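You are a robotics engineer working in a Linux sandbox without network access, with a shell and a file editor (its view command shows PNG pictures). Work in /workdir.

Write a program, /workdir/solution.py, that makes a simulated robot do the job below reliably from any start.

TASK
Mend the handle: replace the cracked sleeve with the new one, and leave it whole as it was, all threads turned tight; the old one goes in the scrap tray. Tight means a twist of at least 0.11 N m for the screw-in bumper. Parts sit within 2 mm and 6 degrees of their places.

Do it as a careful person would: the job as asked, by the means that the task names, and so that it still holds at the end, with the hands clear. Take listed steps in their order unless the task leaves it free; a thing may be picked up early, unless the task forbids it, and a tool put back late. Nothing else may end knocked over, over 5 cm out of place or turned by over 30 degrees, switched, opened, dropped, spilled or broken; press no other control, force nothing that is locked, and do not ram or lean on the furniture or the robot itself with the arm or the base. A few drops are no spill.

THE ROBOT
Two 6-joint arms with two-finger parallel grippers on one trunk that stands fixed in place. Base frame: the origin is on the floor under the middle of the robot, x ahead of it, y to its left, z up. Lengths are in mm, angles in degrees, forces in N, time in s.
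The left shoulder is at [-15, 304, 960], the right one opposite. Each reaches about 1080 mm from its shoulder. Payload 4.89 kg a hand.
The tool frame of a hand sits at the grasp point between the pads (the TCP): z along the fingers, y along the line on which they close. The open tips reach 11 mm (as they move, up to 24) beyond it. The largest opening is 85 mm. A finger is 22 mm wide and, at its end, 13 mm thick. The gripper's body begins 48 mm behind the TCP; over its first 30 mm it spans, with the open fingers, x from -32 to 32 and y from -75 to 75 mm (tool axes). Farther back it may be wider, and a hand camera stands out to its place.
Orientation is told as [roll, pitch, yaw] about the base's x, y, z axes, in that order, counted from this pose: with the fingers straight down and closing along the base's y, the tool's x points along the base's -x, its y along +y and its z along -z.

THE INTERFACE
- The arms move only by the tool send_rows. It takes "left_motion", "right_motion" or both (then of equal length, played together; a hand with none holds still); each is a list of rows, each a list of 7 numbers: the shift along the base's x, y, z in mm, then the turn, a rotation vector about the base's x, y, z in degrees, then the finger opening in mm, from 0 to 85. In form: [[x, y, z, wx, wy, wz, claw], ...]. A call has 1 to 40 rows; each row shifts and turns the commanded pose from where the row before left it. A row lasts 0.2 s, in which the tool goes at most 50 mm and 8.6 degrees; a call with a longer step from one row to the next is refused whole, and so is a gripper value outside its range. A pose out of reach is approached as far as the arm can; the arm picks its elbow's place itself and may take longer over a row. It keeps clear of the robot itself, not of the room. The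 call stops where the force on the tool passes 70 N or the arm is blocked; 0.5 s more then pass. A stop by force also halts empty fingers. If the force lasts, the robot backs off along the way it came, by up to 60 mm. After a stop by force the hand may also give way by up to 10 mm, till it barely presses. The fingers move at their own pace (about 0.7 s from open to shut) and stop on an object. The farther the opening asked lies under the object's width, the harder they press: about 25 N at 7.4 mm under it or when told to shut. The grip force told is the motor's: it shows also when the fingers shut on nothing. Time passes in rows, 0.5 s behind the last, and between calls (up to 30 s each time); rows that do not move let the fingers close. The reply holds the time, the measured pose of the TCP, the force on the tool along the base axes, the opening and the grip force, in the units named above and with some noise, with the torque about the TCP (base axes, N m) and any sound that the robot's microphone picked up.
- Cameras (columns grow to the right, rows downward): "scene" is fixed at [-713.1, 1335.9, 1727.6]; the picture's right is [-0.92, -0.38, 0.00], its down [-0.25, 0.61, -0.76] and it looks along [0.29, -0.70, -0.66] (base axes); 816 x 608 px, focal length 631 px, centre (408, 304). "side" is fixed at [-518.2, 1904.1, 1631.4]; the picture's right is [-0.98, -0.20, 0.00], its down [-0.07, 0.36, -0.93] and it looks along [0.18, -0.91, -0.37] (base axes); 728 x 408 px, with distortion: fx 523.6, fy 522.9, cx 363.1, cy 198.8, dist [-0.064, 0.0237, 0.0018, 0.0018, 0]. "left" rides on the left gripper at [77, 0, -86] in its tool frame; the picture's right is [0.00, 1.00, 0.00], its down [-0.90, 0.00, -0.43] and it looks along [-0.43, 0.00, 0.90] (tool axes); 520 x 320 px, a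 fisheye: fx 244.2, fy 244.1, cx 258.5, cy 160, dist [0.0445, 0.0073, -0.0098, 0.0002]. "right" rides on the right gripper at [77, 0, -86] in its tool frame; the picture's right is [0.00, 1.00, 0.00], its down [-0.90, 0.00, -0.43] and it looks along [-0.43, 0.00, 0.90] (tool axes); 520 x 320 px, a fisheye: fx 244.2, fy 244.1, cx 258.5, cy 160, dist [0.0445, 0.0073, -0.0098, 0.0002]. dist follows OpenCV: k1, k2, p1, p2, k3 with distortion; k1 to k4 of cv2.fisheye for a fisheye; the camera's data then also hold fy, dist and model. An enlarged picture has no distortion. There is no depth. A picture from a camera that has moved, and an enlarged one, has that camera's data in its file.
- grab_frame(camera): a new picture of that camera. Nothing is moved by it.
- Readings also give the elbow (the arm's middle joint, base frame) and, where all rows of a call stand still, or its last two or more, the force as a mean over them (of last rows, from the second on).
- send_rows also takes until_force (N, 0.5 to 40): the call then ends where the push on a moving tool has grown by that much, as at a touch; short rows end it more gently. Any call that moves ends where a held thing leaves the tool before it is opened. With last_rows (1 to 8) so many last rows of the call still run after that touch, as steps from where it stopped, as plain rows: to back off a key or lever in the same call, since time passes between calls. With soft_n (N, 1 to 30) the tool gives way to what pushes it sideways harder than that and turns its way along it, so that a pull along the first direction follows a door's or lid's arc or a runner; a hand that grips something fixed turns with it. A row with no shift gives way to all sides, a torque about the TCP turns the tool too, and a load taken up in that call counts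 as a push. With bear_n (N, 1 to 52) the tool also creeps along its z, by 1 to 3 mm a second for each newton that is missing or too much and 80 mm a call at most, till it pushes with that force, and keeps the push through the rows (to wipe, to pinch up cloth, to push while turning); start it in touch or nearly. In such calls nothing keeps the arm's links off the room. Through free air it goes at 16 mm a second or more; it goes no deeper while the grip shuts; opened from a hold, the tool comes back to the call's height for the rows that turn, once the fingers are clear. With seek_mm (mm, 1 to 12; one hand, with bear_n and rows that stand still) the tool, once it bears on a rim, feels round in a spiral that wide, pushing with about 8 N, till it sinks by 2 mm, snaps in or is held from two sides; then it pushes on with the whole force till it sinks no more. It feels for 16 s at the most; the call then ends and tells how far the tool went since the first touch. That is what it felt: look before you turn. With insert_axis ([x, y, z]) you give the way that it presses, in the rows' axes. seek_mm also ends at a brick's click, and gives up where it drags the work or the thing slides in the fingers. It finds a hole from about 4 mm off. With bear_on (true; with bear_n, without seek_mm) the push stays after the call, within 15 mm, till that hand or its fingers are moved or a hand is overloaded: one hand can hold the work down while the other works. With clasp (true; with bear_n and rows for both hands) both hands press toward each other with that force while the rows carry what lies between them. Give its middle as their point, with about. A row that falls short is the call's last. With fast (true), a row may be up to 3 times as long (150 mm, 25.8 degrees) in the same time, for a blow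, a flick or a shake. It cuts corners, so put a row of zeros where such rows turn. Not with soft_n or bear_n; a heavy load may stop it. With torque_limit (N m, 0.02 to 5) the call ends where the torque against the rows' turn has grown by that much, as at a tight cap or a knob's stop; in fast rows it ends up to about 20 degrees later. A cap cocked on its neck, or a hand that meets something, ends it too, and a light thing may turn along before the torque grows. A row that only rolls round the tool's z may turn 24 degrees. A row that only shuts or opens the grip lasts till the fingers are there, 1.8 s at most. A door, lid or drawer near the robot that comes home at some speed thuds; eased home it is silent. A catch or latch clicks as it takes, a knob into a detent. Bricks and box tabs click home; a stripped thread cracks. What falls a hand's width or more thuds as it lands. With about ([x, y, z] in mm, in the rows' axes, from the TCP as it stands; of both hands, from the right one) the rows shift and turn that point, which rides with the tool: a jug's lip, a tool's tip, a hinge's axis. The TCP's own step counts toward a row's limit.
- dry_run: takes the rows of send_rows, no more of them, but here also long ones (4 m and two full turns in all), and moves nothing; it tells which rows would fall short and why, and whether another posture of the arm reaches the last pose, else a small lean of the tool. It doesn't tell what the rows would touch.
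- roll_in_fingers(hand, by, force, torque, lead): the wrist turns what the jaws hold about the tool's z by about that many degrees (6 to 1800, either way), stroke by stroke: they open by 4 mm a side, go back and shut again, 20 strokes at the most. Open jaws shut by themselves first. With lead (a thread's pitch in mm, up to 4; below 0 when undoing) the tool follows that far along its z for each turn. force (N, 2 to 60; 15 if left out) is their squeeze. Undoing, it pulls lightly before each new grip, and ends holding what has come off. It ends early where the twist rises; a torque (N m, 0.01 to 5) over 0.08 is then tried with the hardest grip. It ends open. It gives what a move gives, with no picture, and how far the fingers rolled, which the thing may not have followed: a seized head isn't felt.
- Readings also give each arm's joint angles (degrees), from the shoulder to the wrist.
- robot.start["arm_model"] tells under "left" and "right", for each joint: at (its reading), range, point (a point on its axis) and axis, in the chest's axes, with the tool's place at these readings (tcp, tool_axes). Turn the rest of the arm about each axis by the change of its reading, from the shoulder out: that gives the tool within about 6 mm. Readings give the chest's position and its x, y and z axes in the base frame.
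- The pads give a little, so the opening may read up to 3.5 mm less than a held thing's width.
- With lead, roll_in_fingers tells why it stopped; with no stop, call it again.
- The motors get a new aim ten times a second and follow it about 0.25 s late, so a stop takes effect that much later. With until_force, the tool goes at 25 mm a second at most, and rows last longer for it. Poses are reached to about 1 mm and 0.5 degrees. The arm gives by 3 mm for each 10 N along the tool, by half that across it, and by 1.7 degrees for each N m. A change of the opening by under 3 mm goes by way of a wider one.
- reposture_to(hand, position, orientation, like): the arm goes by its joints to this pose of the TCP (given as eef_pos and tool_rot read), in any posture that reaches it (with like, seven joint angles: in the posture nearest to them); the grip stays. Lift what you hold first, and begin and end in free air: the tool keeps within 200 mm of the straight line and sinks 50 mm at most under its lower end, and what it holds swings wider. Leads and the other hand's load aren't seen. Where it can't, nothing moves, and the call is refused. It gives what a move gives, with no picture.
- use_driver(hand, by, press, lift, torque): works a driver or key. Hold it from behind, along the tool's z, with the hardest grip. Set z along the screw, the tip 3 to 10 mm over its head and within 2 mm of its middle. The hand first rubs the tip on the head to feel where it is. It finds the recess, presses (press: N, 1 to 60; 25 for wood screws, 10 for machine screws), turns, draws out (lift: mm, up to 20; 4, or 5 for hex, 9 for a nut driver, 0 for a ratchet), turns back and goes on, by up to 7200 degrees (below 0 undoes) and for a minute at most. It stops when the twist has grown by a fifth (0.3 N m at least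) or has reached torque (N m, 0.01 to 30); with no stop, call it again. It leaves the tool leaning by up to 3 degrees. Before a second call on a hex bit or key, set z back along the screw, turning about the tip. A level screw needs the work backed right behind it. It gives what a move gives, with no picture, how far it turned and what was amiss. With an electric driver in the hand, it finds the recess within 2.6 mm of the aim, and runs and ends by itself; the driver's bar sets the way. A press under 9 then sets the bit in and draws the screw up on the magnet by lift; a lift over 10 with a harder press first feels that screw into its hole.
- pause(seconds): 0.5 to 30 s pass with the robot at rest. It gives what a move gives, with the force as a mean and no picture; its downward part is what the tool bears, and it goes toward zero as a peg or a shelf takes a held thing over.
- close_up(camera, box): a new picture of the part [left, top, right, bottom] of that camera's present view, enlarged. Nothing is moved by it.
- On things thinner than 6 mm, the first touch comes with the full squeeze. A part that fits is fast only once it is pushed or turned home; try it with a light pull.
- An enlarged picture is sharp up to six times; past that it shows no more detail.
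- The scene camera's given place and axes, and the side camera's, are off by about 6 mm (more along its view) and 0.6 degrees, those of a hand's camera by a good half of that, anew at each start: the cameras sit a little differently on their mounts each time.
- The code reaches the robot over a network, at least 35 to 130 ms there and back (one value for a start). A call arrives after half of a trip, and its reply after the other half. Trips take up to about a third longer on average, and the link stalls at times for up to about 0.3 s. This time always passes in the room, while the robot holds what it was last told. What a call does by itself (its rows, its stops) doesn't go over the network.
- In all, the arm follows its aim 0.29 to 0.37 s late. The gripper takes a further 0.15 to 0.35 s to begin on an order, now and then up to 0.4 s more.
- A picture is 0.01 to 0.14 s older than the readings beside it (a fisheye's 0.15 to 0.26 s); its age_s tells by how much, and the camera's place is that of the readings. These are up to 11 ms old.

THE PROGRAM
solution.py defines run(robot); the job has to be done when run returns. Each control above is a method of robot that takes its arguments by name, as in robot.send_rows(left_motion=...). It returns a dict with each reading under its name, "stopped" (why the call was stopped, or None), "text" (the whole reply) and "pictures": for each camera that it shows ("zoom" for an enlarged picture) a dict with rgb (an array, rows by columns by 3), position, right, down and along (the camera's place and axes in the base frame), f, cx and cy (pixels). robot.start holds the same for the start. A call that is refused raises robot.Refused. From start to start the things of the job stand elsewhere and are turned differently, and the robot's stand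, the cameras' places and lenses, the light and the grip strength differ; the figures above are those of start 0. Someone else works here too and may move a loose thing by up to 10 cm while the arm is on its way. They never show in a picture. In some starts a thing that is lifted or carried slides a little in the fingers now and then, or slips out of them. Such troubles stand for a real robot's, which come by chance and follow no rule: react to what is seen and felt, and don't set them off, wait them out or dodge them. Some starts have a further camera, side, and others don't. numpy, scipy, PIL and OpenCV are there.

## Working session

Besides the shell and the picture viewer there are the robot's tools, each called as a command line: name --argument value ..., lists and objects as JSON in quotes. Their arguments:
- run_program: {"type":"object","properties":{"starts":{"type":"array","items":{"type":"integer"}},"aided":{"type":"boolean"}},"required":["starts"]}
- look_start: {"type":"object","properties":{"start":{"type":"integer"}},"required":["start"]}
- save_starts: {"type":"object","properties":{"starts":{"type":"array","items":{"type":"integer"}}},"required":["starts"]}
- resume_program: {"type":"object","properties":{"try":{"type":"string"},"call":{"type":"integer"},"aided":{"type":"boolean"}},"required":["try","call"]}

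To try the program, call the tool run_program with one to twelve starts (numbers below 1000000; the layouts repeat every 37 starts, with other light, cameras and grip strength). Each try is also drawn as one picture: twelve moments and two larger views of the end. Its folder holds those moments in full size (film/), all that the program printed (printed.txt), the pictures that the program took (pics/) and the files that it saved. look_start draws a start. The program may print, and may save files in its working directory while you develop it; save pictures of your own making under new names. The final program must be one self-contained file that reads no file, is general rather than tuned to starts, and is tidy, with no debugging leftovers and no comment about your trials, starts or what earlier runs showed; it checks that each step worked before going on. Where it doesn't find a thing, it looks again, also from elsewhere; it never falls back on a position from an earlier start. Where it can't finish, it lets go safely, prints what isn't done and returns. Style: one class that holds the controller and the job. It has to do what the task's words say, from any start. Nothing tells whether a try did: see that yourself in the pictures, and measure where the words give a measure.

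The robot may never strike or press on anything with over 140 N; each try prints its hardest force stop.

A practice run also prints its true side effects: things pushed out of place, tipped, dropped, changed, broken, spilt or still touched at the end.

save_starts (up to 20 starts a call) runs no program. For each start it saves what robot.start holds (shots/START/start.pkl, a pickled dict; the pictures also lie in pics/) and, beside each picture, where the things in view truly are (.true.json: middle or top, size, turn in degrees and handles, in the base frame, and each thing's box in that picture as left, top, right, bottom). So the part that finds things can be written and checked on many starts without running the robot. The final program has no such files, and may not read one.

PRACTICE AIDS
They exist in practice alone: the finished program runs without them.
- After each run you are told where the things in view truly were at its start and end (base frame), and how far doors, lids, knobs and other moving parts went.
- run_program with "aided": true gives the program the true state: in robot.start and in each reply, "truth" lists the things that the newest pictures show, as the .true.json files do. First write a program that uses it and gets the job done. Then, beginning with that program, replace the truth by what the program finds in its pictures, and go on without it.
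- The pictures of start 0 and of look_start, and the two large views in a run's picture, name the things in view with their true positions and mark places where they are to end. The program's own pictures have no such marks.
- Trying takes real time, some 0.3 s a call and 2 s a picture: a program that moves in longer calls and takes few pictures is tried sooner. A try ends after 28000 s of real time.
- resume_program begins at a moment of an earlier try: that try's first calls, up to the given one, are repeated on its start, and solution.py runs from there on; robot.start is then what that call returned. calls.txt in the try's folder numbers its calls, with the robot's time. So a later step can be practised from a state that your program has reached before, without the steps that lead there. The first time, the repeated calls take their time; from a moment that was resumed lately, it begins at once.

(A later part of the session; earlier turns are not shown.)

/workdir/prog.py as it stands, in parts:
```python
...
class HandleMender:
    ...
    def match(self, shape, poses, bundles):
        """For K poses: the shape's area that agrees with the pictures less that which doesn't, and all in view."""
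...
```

```bash
cd /workdir; cat src/f_job.py
```

```text
    # ---- handling
    def grasps(self, pile, pose, floor):
        """Hand poses that would hold a pile with the finger tips down at a floor; and its lean as seen by each."""
        lying = bool(pose[4] % 180)
        thin = pile[0] in RINGS and not lying
        point = pose[:3] + (20 * UP if self.length(pile) > 60 and not lying else 0)
        poses = self.around(point, tilts=[0, *range(15, 36, 5), *range(-35, -14, 5)] if thin else TILTS)
        if lying:
            poses[:, 3] = self.wrapped(pose[3] + 180 * (np.arange(len(poses)) % 2))
            poses = np.unique(poses, axis=0)
        yaw, tilt = np.radians(poses[:, 3:].T)
        aside = 6 * np.sign(tilt) * thin  # only the lower corner of a tilted finger gets at a ring
        room = point[2] - floor - (11 - np.abs(aside)) * np.abs(np.sin(tilt))
        offsets = np.c_[aside, 0 * aside, np.maximum(self.tip_reach(31) - room / np.cos(tilt), 0)]
        poses[:, :3] -= np.einsum("nij,nj->ni", self.attitude(poses[:, 3], poses[:, 4]), offsets)
        return poses, pose[4] * (np.sign(np.cos(yaw - np.radians(pose[3]))) if lying else np.ones(len(poses)))

    def plan_grasp(self, pile, pose, floor, target, leans, skip):
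        """A grasp from which a pile can be put at a target with one of these leans: pose, lean in hand, new lean."""
        poses, seen = self.grasps(pile, pose, floor)
        gap = self.width(pile) + 16
        landing = self.costs(self.around(target), gap, [pile, "handle"] if self.on_axis(target) else [pile], (0, 60))
        turns = (np.subtract.outer(leans, seen) + 180) % 360 - 180
        costs = self.costs(poses, gap, skip, (0, 30, 60))
        costs = costs + np.interp(poses[:, 4] + turns, TILTS, landing.reshape(len(TILTS), -1).min(1), BARRED, BARRED)
        turn, grasp = np.unravel_index(np.argmin(costs), costs.shape)
        if costs[turn, grasp] >= BARRED:
            return None
        return poses[grasp], seen[grasp] - poses[grasp, 4], seen[grasp] + turns[turn, grasp]

    def on_axis(self, point):
        return np.linalg.norm(point[:2] - self.bench[:2]) < 8

    def close_on(self, pile, grasp, spare=16):
        self.set_gap(self.width(pile) + spare)
        if self.aim[2] > grasp[2] + 6 and self.feel(grasp + 3 * Z, 8):
            raise self.Mishap(f"the fingers met something on their way to the {NAME[pile[0]]}")
        self.settle(grasp, 1.5, 0.9)
        self.grip(pile)

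    def lift(self, pile, pose, grasp, lean, clear):
        """Go down on a pile, grip it and raise it by the height that frees it."""
        self.close_on(pile, grasp)
        tcp, axes = self.tool()
        self.load = SimpleNamespace(pile=pile, offset=(pose[:3] - tcp) @ axes * (1, 0, 1), lean=lean)
        if self.feel(grasp + 20 * Z, 15):
            raise self.Mishap(f"the {NAME[pile[0]]} won't lift")
        self.follow(grasp + clear * Z, 12)
        self.check_load()

    def check_load(self):
        if not self.holds(self.load.pile):
            raise self.Mishap(f"the {NAME[self.load.pile[0]]} slipped out of the fingers")

    def cross_turn(self, pile, grasp):
        """A turn that brings the hand across an upright grasp of a standing pile; 0 if there is no room for one."""
        for turn in (90, -90, 65, -65) if abs(grasp[4]) < 1 else ():
            sweep = self.sample(np.array([grasp, grasp + turn * HEADING]) + 50 * Z, 10)
            if self.costs(np.vstack([sweep, sweep[-1] - 25 * Z, sweep[-1] - 50 * Z]), 58, [pile]).max() < BARRED:
                return turn
        return 0

    def square_up(self, pile, grasp, turn):
        """Squeeze a pile across the way of its grasp, to bring its parts in line; gives how far that moved it."""
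        self.follow(grasp + turn * HEADING + 50 * Z)
        self.close_on(pile, grasp + turn * HEADING, 27)
        tcp, axes = self.tool()
        shift = np.r_[axes[:, 1] * (axes[:, 1] @ (tcp - grasp[:3])), 0, 0]
        self.set_gap(58)
        self.follow([self.pose() + 50 * Z, grasp + shift + 50 * Z], 15)
        return shift

    def pick_up(self, pile, target, leans):
        """Pick up a loose pile so that it can be put at a target; gives its lean there, None if that can't be."""
        for _ in range(3):
            pose, strewn = self.things[pile].pose, self.things[pile].strewn
            floor = pose[2] - self.rest_height(pile, pose[4]) + (0.3 if pile[0] in RINGS else 1.5)
            plan = self.plan_grasp(pile, pose, floor, target, leans, [pile])
            if plan is None:
                return None
            grasp, lean, new_lean = plan
            stacked = pile[0] in RINGS and len(pile) > 1
            turn = self.cross_turn(pile, grasp) if stacked else 0
            if stacked and strewn and not turn and self.on_axis(target):
                return None
            over = grasp + 55 * Z
            if np.linalg.norm(self.pose() - over) > 12:
                self.set_gap(65)
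                self.travel(over)
            shift = self.check_pile(pile)
            if np.linalg.norm(shift) < 8:
                del self.things[pile]
                if turn:
                    shift = shift + self.square_up(pile, grasp + shift, turn)
                self.lift(pile, pose + shift, grasp + shift, lean, 45)
                return new_lean
        raise self.Mishap(f"the {NAME[pile[0]]} isn't where it was")

    def pull_off(self, pile, target):
        """Take the top pile off the handle, so that it can be stood at a target."""
        foot = self.seat(self.fitted[:-len(pile)], pile)
        pose = np.r_[self.bench[:3] + (foot + self.length(pile) / 2) * UP, 0, 0]
        plan = self.plan_grasp(pile, pose, BENCH_HEIGHT + foot + 1.5, target, [0], ["handle"])
        if plan is None:
            raise self.Stuck(f"there is no way to take the {NAME[pile[0]]} off")
        grasp, lean, _ = plan
        over = np.r_[grasp[:2], BENCH_HEIGHT + TENON_TOP + (58 + self.undone if "bumper" in pile else 36), grasp[3:]]
        if self.on_axis(self.aim) and abs(self.pose()[4] - grasp[4]) < 2:
            self.spin(grasp[3] - self.pose()[3])
        else:
            self.travel(over)
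        self.fitted, self.tight = self.fitted[:-len(pile)], False
        self.note_handle()
        self.lift(pile, pose, grasp, lean, self.entry(pile) - foot + 18)

    @staticmethod
    def seat(under, pile):
        """The height over the bench at which a pile rests on these parts of the handle."""
        return {"cap": CAP_SEAT, "bumper": HEAD_SEAT + THREAD}.get(pile[0], SEAT + sum(LENGTH[name] for name in under))

    @staticmethod
    def entry(pile):
        """The height of a pile's foot at which it begins to go onto the handle."""
        return HEAD_SEAT + SCREW if pile == ("bumper",) else TENON_TOP

    def bring(self, middle, lean, rise, skip=()):
        """Carry the load to a height over where its middle is to be; gives the hand's pose down there."""
        poses = self.around(middle, self.load.offset, [lean - self.load.lean])
        wishes = {"yaw": self.pose()[3] - self.ahead}
        if lean % 180:  # with its top end toward the robot, a pile is easiest to stand up
            wishes = {"yaw": 0 if lean > 0 else np.copysign(150, wishes["yaw"]), "per_yaw": 0.3}
        pose = self.best(poses, self.gap + 25, skip, (10, rise), **wishes)
        self.travel(pose + rise * Z)
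        self.check_load()
        return pose

    def release(self, rise):
        self.set_gap(self.width(self.load.pile) + 16)
        self.load = None
        self.follow(self.pose() + rise * Z, 15)

    def set_down(self, spot, lean):
        """Put the load down at a spot, with this lean."""
        middle = np.r_[spot[:2], self.floor_under(spot) + self.rest_height(self.load.pile, lean)]
        pose = self.bring(middle, lean, 50)
        if self.in_tray(spot):
            self.check_tray()
        else:
            self.check_spot(np.r_[spot[:2], BENCH_HEIGHT])
        self.feel(pose - 8 * Z, 3)
        self.robot.say('set down',self.tool()[0][2]-pose[2])
        pile = self.load.pile
        self.release(60)
        self.note(pile, self.pile_shape(pile, lean == 0), [*middle, pose[3] + 180 * (lean < 0), abs(lean)])

    def free_spot(self, tilt=0):
        """A spot on the mat, away from other things, where a hand with this tilt has room."""
        spots = self.on_bench(self.grid(np.arange(-160, 121, 20), np.arange(-180, 81, 20), 25)).reshape(-1, 3)
        costs = 0.15 * np.linalg.norm(spots - self.on_bench([-20, -40, 0]), axis=1) - np.minimum(self.thing_distance(spots), 75)
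        for spot in self.cluttered:
            costs += BARRED * (np.linalg.norm(spots - spot, axis=1) < 80)
        best = np.argsort(costs)[:40]
        room = [self.costs(self.around(spots[k] + 10 * UP, tilts=[tilt]), 50, rises=(0, 60)).min() for k in best]
        return spots[best[np.argmin(costs[best] + room)]]

    def seek(self, lowest):
        """Feel round on a rim till the load sinks in, and go on down."""
        self.send([], 5, bear_n=10, seek_mm=4, insert_axis=[0, 0, -1])
        self.feel(np.r_[self.aim[:2], lowest, self.pose()[3:]], 8)

    def put_on(self, pile):
        """Slip the load onto the handle. Where it doesn't go home at once, feel for the way and go in again."""
        seat = self.seat(self.fitted, pile)
        middle, depth = self.bench[:3] + (seat + self.length(pile) / 2) * UP, self.entry(pile) - seat
        pose = self.bring(middle, 0, depth + 22, ["handle"])
        aim = pose
        for attempt in range(4):
            self.settle(aim + (depth + 12) * Z, 1, 2)
            self.feel(aim - 4 * Z, 6)
            self.robot.say('put on',pile[0],self.tool()[0][2]-pose[2])
            if self.tool()[0][2] > pose[2] + depth / 2:
                self.seek(pose[2] - 4)
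                self.robot.say('sought',self.tool()[0]-pose[:3])
            self.check_load()
            x, y, short = self.tool()[0] - pose[:3]
            entered = short < depth - 3 and np.hypot(x, y) < 7
            if entered and short < (4 if "bumper" in pile and attempt < 3 else depth / 2):
                return self.release(depth / 2 + 35)
            self.follow(np.r_[self.aim[:2], pose[2] + depth + 12, pose[3:]], 10)
            if entered:
                aim = pose + x * X + y * Y
            elif attempt:
                break
        raise self.Mishap(f"the {NAME[pile[0]]} won't go onto the handle")

    def withdraw(self):
        """Draw the hand straight up, if it is down among the things."""
        clear = BENCH_HEIGHT + (210 if self.on_axis(self.aim) else 110)
        if self.aim[2] < clear - 25 or self.thing_distance(self.aim[None])[0] < 32:
            self.follow(np.r_[self.aim[:2], max(clear, self.aim[2] + 30), self.pose()[3:]], 15)

    def empty_hand(self):
        """After a mishap: set down what the fingers still hold, open them and draw the hand up."""
        if self.load:
            self.send([])
            foot = self.tool()[0][2] - BENCH_HEIGHT - self.load.offset[2] - self.length(self.load.pile) / 2
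            on_handle = self.on_axis(self.aim) and foot < self.entry(self.load.pile) - 4
            if self.holds(self.load.pile) and not on_handle:
                pile = self.load.pile
                self.withdraw()
                self.set_down(self.free_spot(), 90 * round((self.pose()[4] + self.load.lean) / 90))
                del self.things[pile]
        self.let_go()

    def let_go(self):
        """Lower whatever is between the fingers till it rests on something, open them and draw the hand up."""
        if self.load and self.reading("finger_gap") > self.gap + 2:
            self.feel(np.r_[self.aim[:2], BENCH_HEIGHT + 24, self.pose()[3:]], 3)
            if self.on_axis(self.aim):
                self.seek(BENCH_HEIGHT + SEAT + 24)
        self.load = None
        if self.gap < 47:
            self.set_gap(47)
        self.withdraw()

    # ---- the bumper's thread
    def reach_bumper(self, yaw):
        grasp = np.r_[self.bench[:3] + (HEAD_SEAT + LENGTH["bumper"] + max(self.undone, 0) + 12) * UP, self.ahead + yaw, 0]
        self.travel(grasp + 22 * Z)
        self.set_gap(40)
        if self.feel(grasp, 8):
            raise self.Mishap("the fingers met something on their way to the bumper")
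        self.settle(grasp)

    def straighten_bumper(self):
        """Squeeze the head from two sides, so that a screw that stands beside its hole drops in."""
        grasp = np.r_[self.bench[:3] + (TENON_TOP + SCREW + LENGTH["bumper"] + 9) * UP, self.ahead, 0]
        self.travel(grasp + 22 * Z)
        for turn in (-45, 45, -45):
            self.follow(grasp + turn * HEADING)
            self.set_gap(24)
            self.set_gap(65)

    def unscrew(self):
        """Turn the bumper out, stroke by stroke, till a light pull finds it free."""
        self.reach_bumper(-150)
        self.tight = False
        for _ in range(12):
            self.grip(("bumper",))
            rise = min(PITCH * 300 / 360, max(THREAD - self.undone, 0))
            self.spin(300, rise)
            self.undone += rise
            pose = self.pose()
            free = self.undone > THREAD - 1 and not self.feel(pose + 8 * Z, 8)
            self.follow(pose)
            self.set_gap(36)
            if free:
                return
            self.spin(-300)
        raise self.Stuck("the bumper won't come out")

    def screw_in(self):
        """Run the bumper in by long strokes, then tighten it to a set twist."""
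        self.reach_bumper(150)
        while self.undone > 2:
            self.grip(("bumper",))
            seated = self.spin(-300, -PITCH * 300 / 360, torque_limit=0.08)
            self.undone = 0 if seated else self.undone - PITCH * 300 / 360
            self.set_gap(36)
            self.spin(self.ahead + (150 if self.undone > 2 else 0) - self.pose()[3])
        for _ in range(3):
            self.state = self.robot.roll_in_fingers(hand=self.hand, by=900, force=20, torque=0.25, lead=PITCH)
            self.aim, self.aim_axes = self.tool()
            self.tight = "rose to the torque" in (self.state["stopped"] or "")
            if self.tight:
                break
        self.set_gap(47)
        self.follow(self.pose() + 35 * Z, 15)
        if not self.tight:
            raise self.Mishap("the bumper didn't come tight")

    # ---- the job
    def turn_up(self, pile):
        """Move a pile to a free spot, a quarter turn nearer to upright where that can be done; False if it can't be had."""
        spot, lean = self.free_spot(45), self.things[pile].pose[4]
        upright = [] if pile == ("bumper",) else [[0] if pile[0] == "cap" else [0, 180]]
        lying = [[self.side_lean(pile), -self.side_lean(pile)]]
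        for leans in {0: [[0]], 180: lying + [[180]]}.get(lean, upright + lying):
            if (new_lean := self.pick_up(pile, spot, leans)) is not None:
                self.set_down(spot, new_lean)
                if lean:
                    del self.things[pile]
                return True
        return False

    def drag(self, pile):
        """Draw a pile that the fingers can't get round toward free room, under their shut tips."""
        pose = self.things[pile].pose
        ways = self.frame(np.arange(0, 360, 15))[:, :, 0]
        room = self.thing_distance(pose[:3] + np.multiply.outer([12, 24, 48], ways), [pile])
        way = ways[np.argmax(np.minimum(room, 50).sum(0))]
        top = pose[:3] + 4 * way + self.rest_height(pile, 180 - pose[4]) * UP
        poses, shift = self.around(top, (0, 0, self.tip_reach(0)), range(-40, 41, 10)), np.r_[45 * way, 0, 0]
        costs = self.costs(poses, 0, [pile], (4, 40)) + self.costs(poses + shift, 0, [pile], (4, 40))
        if costs.min() >= BARRED:
            raise self.Stuck(f"the {NAME[pile[0]]} lies out of reach")
        grasp = poses[np.argmin(costs)]
        self.set_gap(0)
        self.travel(grasp + 40 * Z)
        del self.things[pile]
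        self.feel(grasp - 6 * Z, 3)
        self.robot.say('drag',pile,self.tool()[0][2]-grasp[2],grasp[3:],self.local(self.bench[:3]+way,self.bench))
        self.follow(self.pose() + shift, 4, bear_n=5)
        self.follow(self.pose() + 50 * Z, 15)

    def fit_next(self):
        """Put the next part on the handle; or first turn it up, move away what is in the way, or drag it clear."""
        pile = self.pile_with(MENDED[len(self.fitted)])
        pose = self.things[pile].pose
        target = self.bench[:3] + (self.seat(self.fitted, pile) + (52 if pile == ("new",) else 24)) * UP
        if (pose[4] == 0 or pile == ("bumper",)) and self.pick_up(pile, target, [0]) is not None:
            return self.put_on(pile)
        gaps = {other: np.linalg.norm(self.things[other].pose[:3] - pose[:3]) for other in self.piles()}
        if not any(self.turn_up(other) for other in sorted(gaps, key=gaps.get) if gaps[other] < 65 and other != ("old",)):
            self.drag(pile)

    def step(self):
        """Look, and do what is next; True once the job is whole."""
        self.empty_hand()
        if not self.measured:
            self.measure_handle()
        self.inspect_handle()
        self.take_stock()
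        right = next(count for count in range(5, -1, -1) if self.fitted[:count] == MENDED[:count])
        wrong = self.fitted[right:]
        if self.undone > THREAD + 6:
            self.straighten_bumper()
        elif wrong == ("old",):
            tray = self.things["tray"].pose[:3]
            self.pull_off(wrong, tray + 56 * UP)
            self.set_down(tray, 0)
        elif wrong:
            spot = self.free_spot()
            if "bumper" in wrong:
                self.unscrew()
            self.pull_off(tuple(name for name in wrong if name != "old"), spot)
            self.set_down(spot, 0)
        elif not self.in_tray(self.things["old",].pose[:3]):
            tray = self.things["tray"].pose[:3]
            lean = self.pick_up(("old",), tray + 35 * UP, [0, 90, -90])
            if lean is None:
                self.drag(("old",))
            else:
                self.set_down(tray, lean)
        elif self.fitted != MENDED:
            self.fit_next()
        elif not self.tight:
            self.screw_in()
        elif self.undone > 3:
            self.unscrew()
        else:
            return True
        return False

    def doubt(self):
        """Count a mishap. After more than one, the small parts are to be found anew."""
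        self.mishaps += 1
        if self.mishaps > 15:
            raise self.Stuck("too much has gone wrong")
        for pile in self.piles():
            if self.mishaps > 1 and pile[0] in STACK:
                del self.things[pile]

    def work(self):
        self.find_bench()
        self.choose_arm()
        for _ in range(60):
            try:
                if self.step():
                    return
            except self.Mishap as mishap:
                print(f"Looking again, as {mishap}.")
                self.doubt()
        raise self.Stuck("the job makes no headway")

    def undone_work(self):
        old = self.things.get(("old",))
        checks = [("the cracked sleeve isn't in the tray", old and self.in_tray(old.pose[:3])),
                  *((f"the {NAME[name]} isn't fitted", self.fitted[:k + 1] == MENDED[:k + 1]) for k, name in enumerate(MENDED)),
                  ("the bumper isn't tightened", self.tight)]
        return "; ".join(text for text, done in checks if not done)

    def mend(self):
        try:
            self.work()
            print("The handle is mended and the cracked sleeve is in the tray.")
        except (self.Stuck, self.robot.Refused) as trouble:
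            print(f"Giving up, as {trouble}. Not done: {self.undone_work()}.")
            for ending in (self.empty_hand, self.let_go) if self.hand else ():
                with contextlib.suppress(self.Mishap, self.robot.Refused):
                    return ending()


def run(robot):
    HandleMender(robot).mend()
```

```bash
cd /workdir; cat src/z_log.py src/y_dev.py src/y_drop.py src/y_stage.py; cat showlog.py ev.py look.py ed.py
```

```text
import json
class Logged:
    """dev only: logs every call"""
    def __init__(s,r):
        s.r=r; s.start=r.start; s.Refused=r.Refused; s.n=0; s.truth={}; s.tag=''; s.f=open('log.jsonl','w'); s.note(r.start,'start',{})
    def note(s,o,name,kw):
        for t in o.get('truth',[]) or []: s.truth[t['name']]=t
        keep=('sleeve','cracked sleeve','black stitch ring','red trim ring','cream butt cap','screw-in bumper','scrap tray')
        d={k:(v.tolist() if hasattr(v,'tolist') else v) for k,v in o.items() if k not in('pictures','truth','arm_model','text')}
        d['extra']=[l for l in o.get('text','').split('\n') if l and not l.startswith(('left_','right_','chest','clock','left joints','right joints','stops so','stopped'))]
        a={k:(v if not k.endswith('_motion') else [len(v)]+np.round(np.sum(v,0)[:6],2).tolist()+[v[-1][6]]) for k,v in kw.items()}
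        d.update(n=s.n,call=name,args=a,tag=s.tag,truth={t['name']:{k:t[k] for k in ('centre','top','yaw','tilt') if k in t} for t in o.get('truth',[]) or [] if t['name'] in keep})
        s.f.write(json.dumps(d,default=lambda v:np.asarray(v).tolist())+'\n'); s.f.flush()
    def say(s,*a):
        s.f.write(json.dumps({'say':' '.join(str(np.round(x,2).tolist()) if isinstance(x,(np.ndarray,float,np.floating)) else str(x) for x in a),'n':s.n})+'\n'); s.f.flush()
    def __getattr__(s,name):
        def f(**kw):
            o=getattr(s.r,name)(**kw); s.n+=1; s.note(o,name,kw); return o
        return f

TN={'new':'sleeve','old':'cracked sleeve','black':'black stitch ring','red':'red trim ring','cap':'cream butt cap','bumper':'screw-in bumper'}
class Dev(HandleMender):
    def tr(s,name):
        t=s.robot.truth.get(TN[name]); return None if t is None else np.array(t['centre'],float)
    def true_middle(s,pile):
        if 'cap' in pile: return s.tr('cap')-[0,0,(s.length(pile)-25)/2]
        return s.tr(pile[0])
    def where(s):
        return ' '.join('%s%s/%d'%(n,s.local(s.tr(n),s.bench).round().astype(int).tolist(),s.robot.truth[TN[n]].get('tilt',0)) for n in TN if s.tr(n) is not None)
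    def measure_handle(s):
        h=s.tr('old'); s.robot.tag='measure'; super().measure_handle()
        if h is not None: s.robot.say('ERR handle',s.bench[:2]-h[:2])
    def check_load(s):
        super().check_load()
        if s.robot.truth:
            tcp,axes=s.tool(); t=(s.true_middle(s.load.pile)-tcp)@axes; s.robot.say('ERR load',s.load.pile[0],s.load.offset-t,'tilt',s.robot.truth[TN[s.load.pile[0]]].get('tilt'))
    def step(s):
        try: return super().step()
        except s.Mishap as m:
            s.robot.say('MISHAP',s.robot.tag,m,'tcp',s.local(s.tool()[0],s.bench).round(),s.reading('finger_gap'),s.where() if s.robot.truth else ''); raise
def tagged(name):
    def f(s,*a,**k):
        old=s.robot.tag; s.robot.tag=name
        r=getattr(HandleMender,name)(s,*a,**k); s.robot.tag=old; return r
    setattr(Dev,name,f)
for n in('inspect_handle','take_stock','examine','lift','pick_up','pull_off','set_down','put_on','empty_hand','unscrew','screw_in'): tagged(n)
def run(robot):
    Dev(Logged(robot)).mend()
import pickle,copy
SNAPS=[]
def recorded(name):
    inner=getattr(Dev,name)
    def f(s,*a):
        d={k:v for k,v in s.__dict__.items() if k!='robot'}; d['state']={k:v for k,v in s.state.items() if k not in('pictures','truth','arm_model','text')}
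        SNAPS.append(pickle.dumps((name,s.robot.n,d,a))); pickle.dump(SNAPS,open('snaps.pkl','wb'))
        return inner(s,*a)
    setattr(Dev,name,f)
for n in('measure_handle','inspect_handle','take_stock','examine','check_tray','check_pile','set_down','pick_up'): recorded(n)

# dev only: repeated deliberate drops to practise the recovery
class Drop(Dev):
    armed=None; round=0
    def send(s,steps,rest=2,**o):
        if s.armed is not None and s.load and len(steps) and s.robot.tag in('lift','put_on','set_down') and (not o or s.robot.tag=='lift'):
            d=np.cumsum(np.linalg.norm(np.asarray(steps)[:,:3],axis=1))
            if d[-1]>s.armed:
                k=int(np.argmax(d>s.armed)); s.armed=None; g=s.gap; steps=np.asarray(steps)
                rows=[[*map(float,st),float(g)] for st in steps[:k]]+[[*map(float,st*0.3),float(g+15)] for st in steps[k:k+1]]+[[0]*6+[float(g+15)]]*5+[[0,0,8,0,0,0,float(g+15)]]*3+[[0]*6+[float(g)]]*2
                s.state=s.robot.send_rows(**{s.hand+'_motion':rows}); s.aim,s.aim_axes=s.tool(); s.robot.say('DROP',s.load.pile[0],'at',s.local(s.aim,s.bench).round()-[0,0,24])
                raise s.Mishap('test drop')
            s.armed-=d[-1]
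        return super().send(steps,rest,**o)
    def lift(s,pile,*a):
        if pile in s.first: s.armed=s.first.pop(pile)
        old=s.robot.tag; s.robot.tag='lift'; HandleMender.lift(s,pile,*a); s.robot.tag=old
    def screw_in(s):
        s.robot.say('WHOLE',s.round,s.where()); s.round+=1; s.mishaps=0
        if s.round>ROUNDS: raise s.Stuck('all rounds done')
        s.robot.tag='pull_off'; spot=s.free_spot(); s.unscrew()
        mode=s.rng.choice(MODES)
        if mode=='off': s.armed=s.rng.uniform(60,260)
        s.pull_off(STACK,spot); s.set_down(spot,0)
        if mode=='on': s.armed=s.rng.uniform(30,220)
    def work(s):
        s.rng=np.random.default_rng(int(abs(s.robot.start['left_eef_pos'][0])*10)+SEED)
        s.first={p:s.rng.uniform(30,170) for p in FIRST if s.rng.random()<0.6}
        s.find_bench(); s.choose_arm(); steps=0; last=0
        while True:
            try:
                steps=steps+1 if s.round==last else 0; last=s.round
                if steps>24: raise s.Stuck('steps')
                s.step()
            except s.Mishap as m:
                s.doubt()
                if s.mishaps>6: raise s.Stuck('too much')
SEED=3; ROUNDS=3; MODES=['off','on']; FIRST=[]
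def run(robot):
    Drop(Logged(robot)).mend()

# dev only: stages awkward states on purpose
class Stage(Drop):
    def off(s,pile,spot=None,lean=0):
        spot=s.free_spot() if spot is None else s.on_bench([*spot,25]); s.pull_off(pile,spot); s.set_down(spot,0)
    def relay(s,pile,lean,spot=None):
        spot=s.free_spot(45) if spot is None else s.on_bench([*spot,25]); l=s.pick_up(pile,spot,lean); s.set_down(spot,l)
    def screw_in(s):
        s.robot.say('WHOLE',s.round,s.where()); s.round+=1; s.mishaps=0
        if s.round>len(STAGES): raise s.Stuck('all rounds done')
        mode=STAGES[(s.round+s.offset)%len(STAGES)]; s.robot.tag='stage'; s.unscrew()
        if mode=='bumper': s.off(('bumper',))
        if mode=='upside':
            s.off(('bumper',)); s.things['bumper',].shape=[('any',-40,0,45,0)]; s.off(('cap',)); s.relay(('cap',),[90,-90]); s.relay(('cap',),[180,-180])
        if mode=='drag':
            s.off(('cap','bumper')); s.off(('red',)); s.off(('black',)); s.robot.say('STAGE before drag',s.where())
            s.drag(('red',)); s.robot.say('STAGE dragged red',s.where()); s.note(('red',),s.pile_shape(('red',)),[*s.tr('red'),0,0])
            s.relay(('black',),[90,-90]); s.robot.say('STAGE on edge',s.where())
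            if s.offset%2: s.drag(('black',))
        s.robot.say('STAGE',mode,s.where()); s.robot.tag=''
        for p in s.piles():
            if p[0] in STACK: del s.things[p]
    def work(s):
        s.offset=int(abs(s.robot.start['left_eef_pos'][0])*10)%6; super().work()
STAGES=['bumper','drag','upside']
def run(robot):
    Stage(Logged(robot)).mend()
import sys,json,numpy as np,re
d=sys.argv[1]; pat=sys.argv[2] if len(sys.argv)>2 else '.'; parts=sys.argv[3] if len(sys.argv)>3 else ''
AB={'n':'sleeve','o':'cracked sleeve','k':'black stitch ring','r':'red trim ring','c':'cream butt cap','b':'screw-in bumper','t':'scrap tray'}
L=[json.loads(l) for l in open(f'runs/{d}/log.jsonl')]
hand='left' if any('left_motion' in l.get('args',{}) for l in L) else 'right'
lo,hi=(map(int,sys.argv[4].split('-')) if len(sys.argv)>4 else (0,9999))
f=lambda v:','.join('%g'%x for x in v)
for l in L:
    if not lo<=l['n']<=hi: continue
    if 'say' in l:
        print('  #',l['n'],l['say']); continue
    if not re.search(pat,l['tag']+' '+l['call']): continue
    a=dict(l['args']); m=a.pop(hand+'_motion',None); a.pop('camera',None); a.pop('hand',None)
    o=[l['n'],l['tag']]
    if m: o+=['[%s]'%f(m)]
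    else: o+=[l['call'][:4]]
    if a: o+=[' '.join('%s=%s'%kv for kv in a.items())]
    if hand+'_eef_pos' in l: o+=['t%.0f'%l['clock'],'p',f(l[hand+'_eef_pos']),'y%.0f'%l[hand+'_tool_rot'][2],'F',f(l[hand+'_contact_force']),'T%g'%l[hand+'_wrist_torque'][2],'g%g/%g'%(l[hand+'_finger_gap'],l[hand+'_grip_force'])]
    if l.get('stopped'): o+=['STOP',re.sub(r'stopped in row|.(right|left) hand.|the commanded pose.*|changed by as much as was asked','',l['stopped'])[:150]]
    ex=[e for e in l['extra'] if not e.startswith(('The force is','A new pic','picture','Picture'))]
    if ex and l['call'] not in('grab_frame','close_up','start'): o+=[str(ex)[:300]]
    for p in parts:
        t=l['truth'].get(AB[p])
        if t: o+=['|'+p,f(t.get('centre',t.get('top')))+('' if not t.get('tilt') else ' t%g'%t['tilt'])+(' y%g'%t['yaw'] if p=='b' else '')]
    print(*o)
# ev.py runpat [regex] : compact say lines
import sys,json,re,glob
pat=sys.argv[2] if len(sys.argv)>2 else 'DROP|MISHAP|WHOLE'; lo,hi=(map(int,sys.argv[3].split('-')) if len(sys.argv)>3 else (0,99999))
for d in sorted(glob.glob('runs/'+sys.argv[1]),key=lambda r:int(r.split('start')[1])):
    print('==',d[5:])
    for l in map(json.loads,open(d+'/log.jsonl')):
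        if 'say' in l and re.search(pat,l['say']) and lo<=l['n']<=hi:
            s=l['say']; s=re.sub(r'new\[-?[01], -?[01], 78\]/0 ','',s); s=re.sub(r'old\[[-\d, ]+ 36\]/0 ','',s); s=re.sub(r'(black|red|cap)\[-?[01], -?[01], (113|118|132)\]/0 ?','',s)
            s=re.sub(r"stopped in row \d+ .(left|right) hand.: |; the commanded pose is now the measured one|\.0\b|'",'',s).replace(', ',',')
            print(l['n'],s[:230])
# look.py out run:n run:n ... -> picture + class image side by side
from off import *
import cv2
def tile(run,n,size=300):
    f=next(f for f in frames(run) if f['n']==n); c=mk(); v=V(c,f)
    ims=[bgr(f['pic']),classim(c,v)]
    h,w=ims[0].shape[:2]; ims=[cv2.resize(i,(int(w*size/h),size),interpolation=cv2.INTER_AREA) for i in ims]
    cv2.putText(ims[0],f"{run.split('start')[1]}:{n} {w}",(3,14),0,0.5,(0,255,255),1)
    return np.vstack(ims)
if __name__=='__main__':
    ts=[]
    for a in sys.argv[2:]:
        r,ns=a.split(':')
        for n in ns.split(','): ts.append(tile(r.replace('_','_start'),int(n)))
    cv2.imwrite(f'v/{sys.argv[1]}.png',np.hstack(ts))
def rep(f,a,b):
    p='src/'+f; s=open(p).read(); assert s.count(a)==1,(f,s.count(a),a[:60]); open(p,'w').write(s.replace(a,b))
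def between(f,a,b,new):
    p='src/'+f; s=open(p).read(); i=s.index(a); j=s.index(b,i+1) if b else len(s); open(p,'w').write(s[:i]+new+s[j:])
```

```bash
cd /workdir; python showlog.py 023_start18 . krcb 58-82 | cut -c1-330
```

```text
58 unscrew [2,0,0,0,0,0,0,36] t135 p 737.7,369.6,920.3 y156 F 0.4,-0.3,0.4 T0.01 g36.6/0.1 |k 737,370,853 |r 737,370,858 |c 737,370,872 |b 737,370,884 y-105
59 unscrew [14,0,0,0,0,0,-300,36] t138 p 737.9,369.8,920.7 y-144 F -0.5,-0.8,0 T-0.01 g36.6/0 |k 737,370,853 |r 737,370,858 |c 737,370,872 |b 737,370,884 y-105
60 unscrew [2,0,0,0,0,0,0,17] t140 p 738.1,369.5,921.6 y-144 F -1.4,2.4,0.5 T0.03 g25.6/21.2 |k 737,370,853 |r 737,370,858 |c 737,370,872 |b 737,370,884 y-106
61 unscrew [14,0,0,0.75,0,0,300,17] t144 p 738.4,369.1,922 y156 F 0,0,-0.2 T-0.03 g25.6/20.8 |k 737,370,853 |r 737,370,858 |c 737,370,872 |b 738,370,884 y-169
62 unscrew [5,0,0,8,0,0,0,17] until_force=8 t145 p 740,370,930.4 y156 F 0.2,-0.2,-0.7 T-0.03 g25.6/20.6 |k 737,370,853 |r 737,370,858 |c 737,370,872 |b 737,370,892 y-170
63 unscrew [3,-0.56,-0.16,-8.21,0,-0,-0,17] t147 p 738.7,370.6,923.1 y156 F 1.5,-0.8,-0.5 T0 g25.6/20.4 |k 737,370,853 |r 737,370,858 |c 737,370,872 |b 737,370,884 y-169
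64 unscrew [2,0,0,0,0,0,0,36] t148 p 738.1,369,922.4 y156 F 0.2,0.5,-0.1 T-0.02 g36.1/0.1 |k 737,370,853 |r 737,370,858 |c 737,370,872 |b 737,370,884 y-169
65 pull_off [8,0,0,0,0,0,-150,36] t151 p 738.1,368.9,922.6 y6 F 0.5,0.2,0 T-0.03 g36.8/0 |k 737,370,853 |r 737,370,858 |c 737,370,872 |b 737,370,884 y-169
66 lift [2,0,0,0,0,0,0,47] t153 p 738.1,368.8,922.6 y6 F 0.6,0,-0.2 T0.01 g47.3/0.1 |k 737,370,853 |r 737,370,858 |c 737,370,872 |b 737,370,884 y-169
67 lift [18,0.46,0.79,-45.07,-0,0,0,47] until_force=8 t157 p 738.6,368.9,877.8 y6 F 0.4,-0.1,-0.9 T-0.01 g47.3/0 |k 737,370,853 |r 737,370,858 |c 737,370,872 |b 737,370,884 y-169
68 lift [3,0.01,0.33,-3.14,-0,0,0,47] t158 p 738.2,368.9,874.1 y6 F -0.4,-0.1,1 T0.04 g47.3/0.1 |k 737,370,853 |r 737,370,858 |c 737,370,872 |b 737,370,884 y-169
69 lift [2,0,0,0,0,0,0,22] t160 p 738.2,369.2,874.2 y6 F -0.4,1.7,0.6 T-0.02 g30.7/22.1 |k 738,369,853 |r 738,369,858 |c 738,369,873 |b 737,370,884 y-169
70 lift [9,0.22,0.47,20.09,-0,0,-0,22] until_force=15 t162 p 739.2,370.1,893.8 y6 F -0.2,-0.4,0.5 T0 g30.4/21.6 |k 738,370,853 |r 737,370,858 |c 738,370,873 |b 737,370,884 y-169
71 lift [5,-0.17,-0.03,27.16,0,-0,-0,22] t165 p 739.8,369.2,922.1 y6 F -0.7,0.1,-0.8 T0.01 g30/25.6 |k 738,370,853 |r 737,370,858 |c 738,370,895 |b 738,370,897 y-166
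  # 71 ERR load black [-2.18, -0.88, -25.41] tilt 0
72 set_down [9,-84.39,-86,-107.37,-0,-0,-0,22] t167 p 653,284.9,813.5 y6 F -0.4,0,-0.8 T0.01 g30/25.8 |k 738,370,853 |r 737,370,858 |c 656,284,788 t24 |b 654,284,789 t24 y-161
  # 72 ERR load black [2.3, 1.12, -23.81] tilt 0
73 set_down clos box=[192, 96, 322, 226] |k 738,370,853 |r 737,370,858 |c 656,284,788 t24 |b 654,284,789 t24 y-161
  # 73 spot [10.71] [2052.44]
74 set_down [22,0.48,-0.34,-57.79,-0,-0,-0,22] until_force=3 t171 p 654.3,284.6,783.5 y6 F -0.3,0.4,1.5 T0 g30/26.1 STOP  13 : the force on the tool ;  |k 738,370,853 |r 737,370,858 |c 656,284,758 t24 |b 655,284,763 t37 y-160
  # 74 set down 19.3
75 set_down [2,0,0,0,0,0,0,47] t172 p 654.3,284.6,783.5 y6 F -0.1,0.3,-0.4 T0 g47.7/0.1 |k 738,370,853 |r 737,370,858 |c 656,285,758 t24 |b 655,284,763 t37 y-159
76 set_down [6,0,0,60,0.2,0.02,-0,47] t174 p 653.1,283,844 y6 F 1,-0.5,-0.7 T-0.03 g47.7/0.2 |k 738,370,853 |r 737,370,858 |c 656,285,758 t24 |b 655,284,763 t37 y-159
77 inspect_handle [2,0,0,0,0,0,0,85] t176 p 653.1,283,844 y6 F -0.2,-0.6,0 T0 g85.3/0.1 |k 738,370,853 |r 737,370,858 |c 656,285,758 t24 |b 655,284,763 t37 y-159
78 inspect_handle [6,56.4,82.95,91.18,2.24,-19.77,0.11,85] t178 p 711,369.1,933.8 y6 F 0.3,0.4,-0.5 T0.03 g85.3/0.1 |k 738,370,853 |r 737,370,858 |c 656,285,758 t24 |b 655,284,763 t37 y-159
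79 inspect_handle clos box=[155, 54, 355, 254] |k 738,370,853 |r 737,370,858 |c 656,285,758 t24 |b 655,284,763 t37 y-159
  # 79 inspect ('old', 'black', 'red') 0 0.67 [-1.75, -1.5]
80 take_stock [6,8.73,-103.84,75.41,-2.27,19.87,-0,85] t181 p 717.1,264.7,1010.1 y6 F -0.3,-0.8,-0.4 T-0.04 g85.3/0.1 |k 738,370,853 |r 737,370,858 |c 656,285,758 t24 |b 655,284,763 t37 y-159
81 take_stock grab |k 738,370,853 |r 737,370,858 |c 656,285,758 t24 |b 655,284,763 t37 y-159
  # 81 verify tray 0.86 13563.2 [-3.0, -2.0]
  # 81 verify ('new',) 0.96 1335.96 [0.0, -1.0]
  # 81 guess cap [-116.72, -5.7, 15.5] [195.0, 90.0] 0.61 870.85
82 examine [9,-81.09,37.44,-169.96,-5.38,-18.76,-44.99,85] t184 p 637.2,298.9,840.2 y-39 F -0.4,-0.3,-0.2 T-0.01 g85.3/0 |k 738,370,853 |r 737,370,858 |c 656,285,758 t24 |b 655,284,763 t37 y-159
```

```bash
cd /workdir; cat > t21.py <<'EOF'
import json,glob,re,numpy as np
tot=0
for d in sorted(glob.glob('runs/01[7-9]_*')+glob.glob('runs/02*')):
    try: L=[json.loads(l) for l in open(d+'/log.jsonl')]
    except: continue
    for l in L:
        s=l.get('say','')
        if s.startswith('ERR load'):
            tot+=1
            m=re.match(r'ERR load (\w+) (\[.*\]) tilt (\S+)',s); v=np.array(eval(m[2]))
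            if abs(v[2])>3.5 or abs(v[0])>4: print(d[5:],l['n'],m[1],v.round(0),m[3])
        if s.startswith('MISHAP') and re.search('left the tool|slipped|fell',s): print(d[5:],l['n'],'   ',s[:90])
print(tot)
EOF
python t21.py | cut -c1-130 | tail -120
```

```text
Traceback (most recent call last):
  File "/workdir/t21.py", line 10, in <module>
    m=re.match(r'ERR load (\w+) (\[.*\]) tilt (\S+)',s); v=np.array(eval(m[2]))
                                                                         ~^^^
TypeError: 'NoneType' object is not subscriptable
```

```bash
cd /workdir; sed -i "s/v=np.array(eval(m\[2\]))/v=np.array(eval(m[2])) if m else np.zeros(3)/; s/tilt (\\\\S+)'/tilt (\\\\S+)'/" t21.py; python t21.py | cut -c1-120 | tail -100; grep -h "ERR load" runs/017*/log.jsonl | head -2
```

```text
018_start11 142     MISHAP put_on stopped in row 7 (left hand): the held thing left the tool; the commanded po
018_start11 190     MISHAP put_on the stitch ring fell off on the way tcp [-0.0, -1.0, 181.0] 30.5 new[0, 1, 7
018_start11 241     MISHAP put_on the stitch ring fell off on the way tcp [-0.0, 2.0, 183.0] 30.4 new[0, 1, 78
018_start11 284     MISHAP put_on the stitch ring fell off on the way tcp [1.0, -2.0, 179.0] 30.2 new[0, 1, 78
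018_start11 373     MISHAP put_on the stitch ring fell off on the way tcp [-0.0, -2.0, 180.0] 30.0 new[0, 1, 7
019_start1 163     MISHAP empty_hand stopped in row 6 (left hand): the held thing left the tool; the commande
019_start13 86 old [ 0. -1.  4.] 0
019_start13 142     MISHAP lift the stitch ring slipped out of the fingers tcp [-119.0, -0.0, 70.0] 25.7 new[0
019_start13 303 black [  2.  -0. -29.] 0
019_start13 391 black [ -2.   1. -17.] 0
019_start14 275 black [ -1.   0. -17.] 0
019_start15 188     MISHAP empty_hand stopped in row 6 (left hand): the held thing left the tool; the commande
019_start16 360 black [-1.  1.  4.] 8
020_start17 169 black [-0.  1. -9.] 0
020_start17 170 black [-1.  0. -9.] 0
020_start17 174 black [ -1.  -2. -10.] 0
020_start17 179 black [-1. -1. -9.] 0
020_start17 182 black [-0. -0. -9.] 0
020_start17 186 black [  1.   1. -10.] 0
020_start17 261     MISHAP set_down stopped in row 9 (left hand): the held thing left the tool; the commanded 
020_start20 80     MISHAP set_down stopped in row 12 (left hand): the held thing left the tool; the commanded
020_start23 309     MISHAP lift the stitch ring slipped out of the fingers tcp [-120.0, -39.0, 69.0] 25.6 new[
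020_start23 486 black [ 1.  0. -6.] 0
020_start23 487 black [ -1.   0. -19.] 0
020_start23 491 black [  0.   0. -21.] 0
020_start23 496 black [ -1.  -0. -20.] 0
020_start23 503 black [ -1.   0. -21.] 0
020_start23 508 black [  0.  -0. -21.] 0
020_start23 512 black [  0.   0. -21.] 0
020_start23 516 black [  1.   0. -22.] 0
020_start23 545 black [  0.   0. -12.] 0
020_start23 546     MISHAP put_on stopped in row 7 (right hand): the held thing left the tool; the commanded p
021_start26 74     MISHAP set_down stopped in row 11 (left hand): the held thing left the tool; the commanded
021_start26 149 black [-10.  -0.  -3.] 0
021_start26 150 black [-7. -0. -4.] 1
021_start26 158 black [-8.  0. -3.] 9
021_start26 167 black [-7.  2. -3.] 19
021_start26 172 black [-10.  -0.  -4.] 24
021_start26 180 black [-10.  -1.  -2.] 28
021_start26 767 black [ 2. -0. -4.] 180
021_start26 771 black [ 2.  0. -4.] 180
022_start3 311 bumper [-17.   1.  -0.] 77
022_start3 312 bumper [-18.  -0.  -1.] 76
022_start3 316 bumper [-17.  -1.   0.] 76
022_start3 320 bumper [-18.   0.  -1.] 77
022_start3 324 bumper [-18.   0.  -0.] 77
022_start3 328 bumper [-16.  -1.  -2.] 77
022_start3 332 bumper [-18.  -0.  -1.] 77
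022_start3 336 bumper [-18.   1.  -2.] 76
022_start36 272 black [ 0. -1.  5.] 0
022_start5 348 cap [ 6.  0. -3.] 93
022_start5 349 cap [ 6.  1. -5.] 3
023_start14 178 bumper [ -0.   1. -17.] 0
023_start14 179 bumper [  1.  -1. -18.] 0
023_start14 380 bumper [-17.   0.  -7.] 89
023_start14 381 bumper [-18.   1.  -7.] 13
023_start14 385 bumper [-16.  -0.  -8.] 6
023_start14 425 bumper [ -0.  -0. -17.] 0
023_start14 426 bumper [  1.  -1. -18.] 0
023_start14 717 bumper [-19.   3.  23.] 12
023_start14 718 bumper [-17.   3.  23.] 79
023_start14 720 bumper [-17.   3.  24.] 79
023_start14 721     MISHAP put_on something fell tcp [9.0, -7.0, 166.0] 42.5 new[0, 1, 78]/0 old[31, -139, 36]
023_start18 71 black [ -2.  -1. -25.] 0
023_start18 72 black [  2.   1. -24.] 0
023_start4 445 bumper [  2.  -1. -17.] 0
023_start4 446 bumper [  2.  -1. -18.] 0
023_start9 112 new [  1.  -1. -21.] 0
023_start9 113 new [  2.   0. -20.] 0
023_start9 118 new [  1.  -0. -20.] 0
023_start9 294 bumper [ -2.  -0. -16.] 0
023_start9 295 bumper [  0.  -1. -17.] 0
799
{"say": "ERR load black before [0.56, 0.56, 0.8] after [0.56, 0.57, 3.05] tilt 0", "n": 71}
{"say": "ERR load black before [0.46, -1.22, 1.25] after [0.46, -1.22, 1.25] tilt 0", "n": 73}
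```

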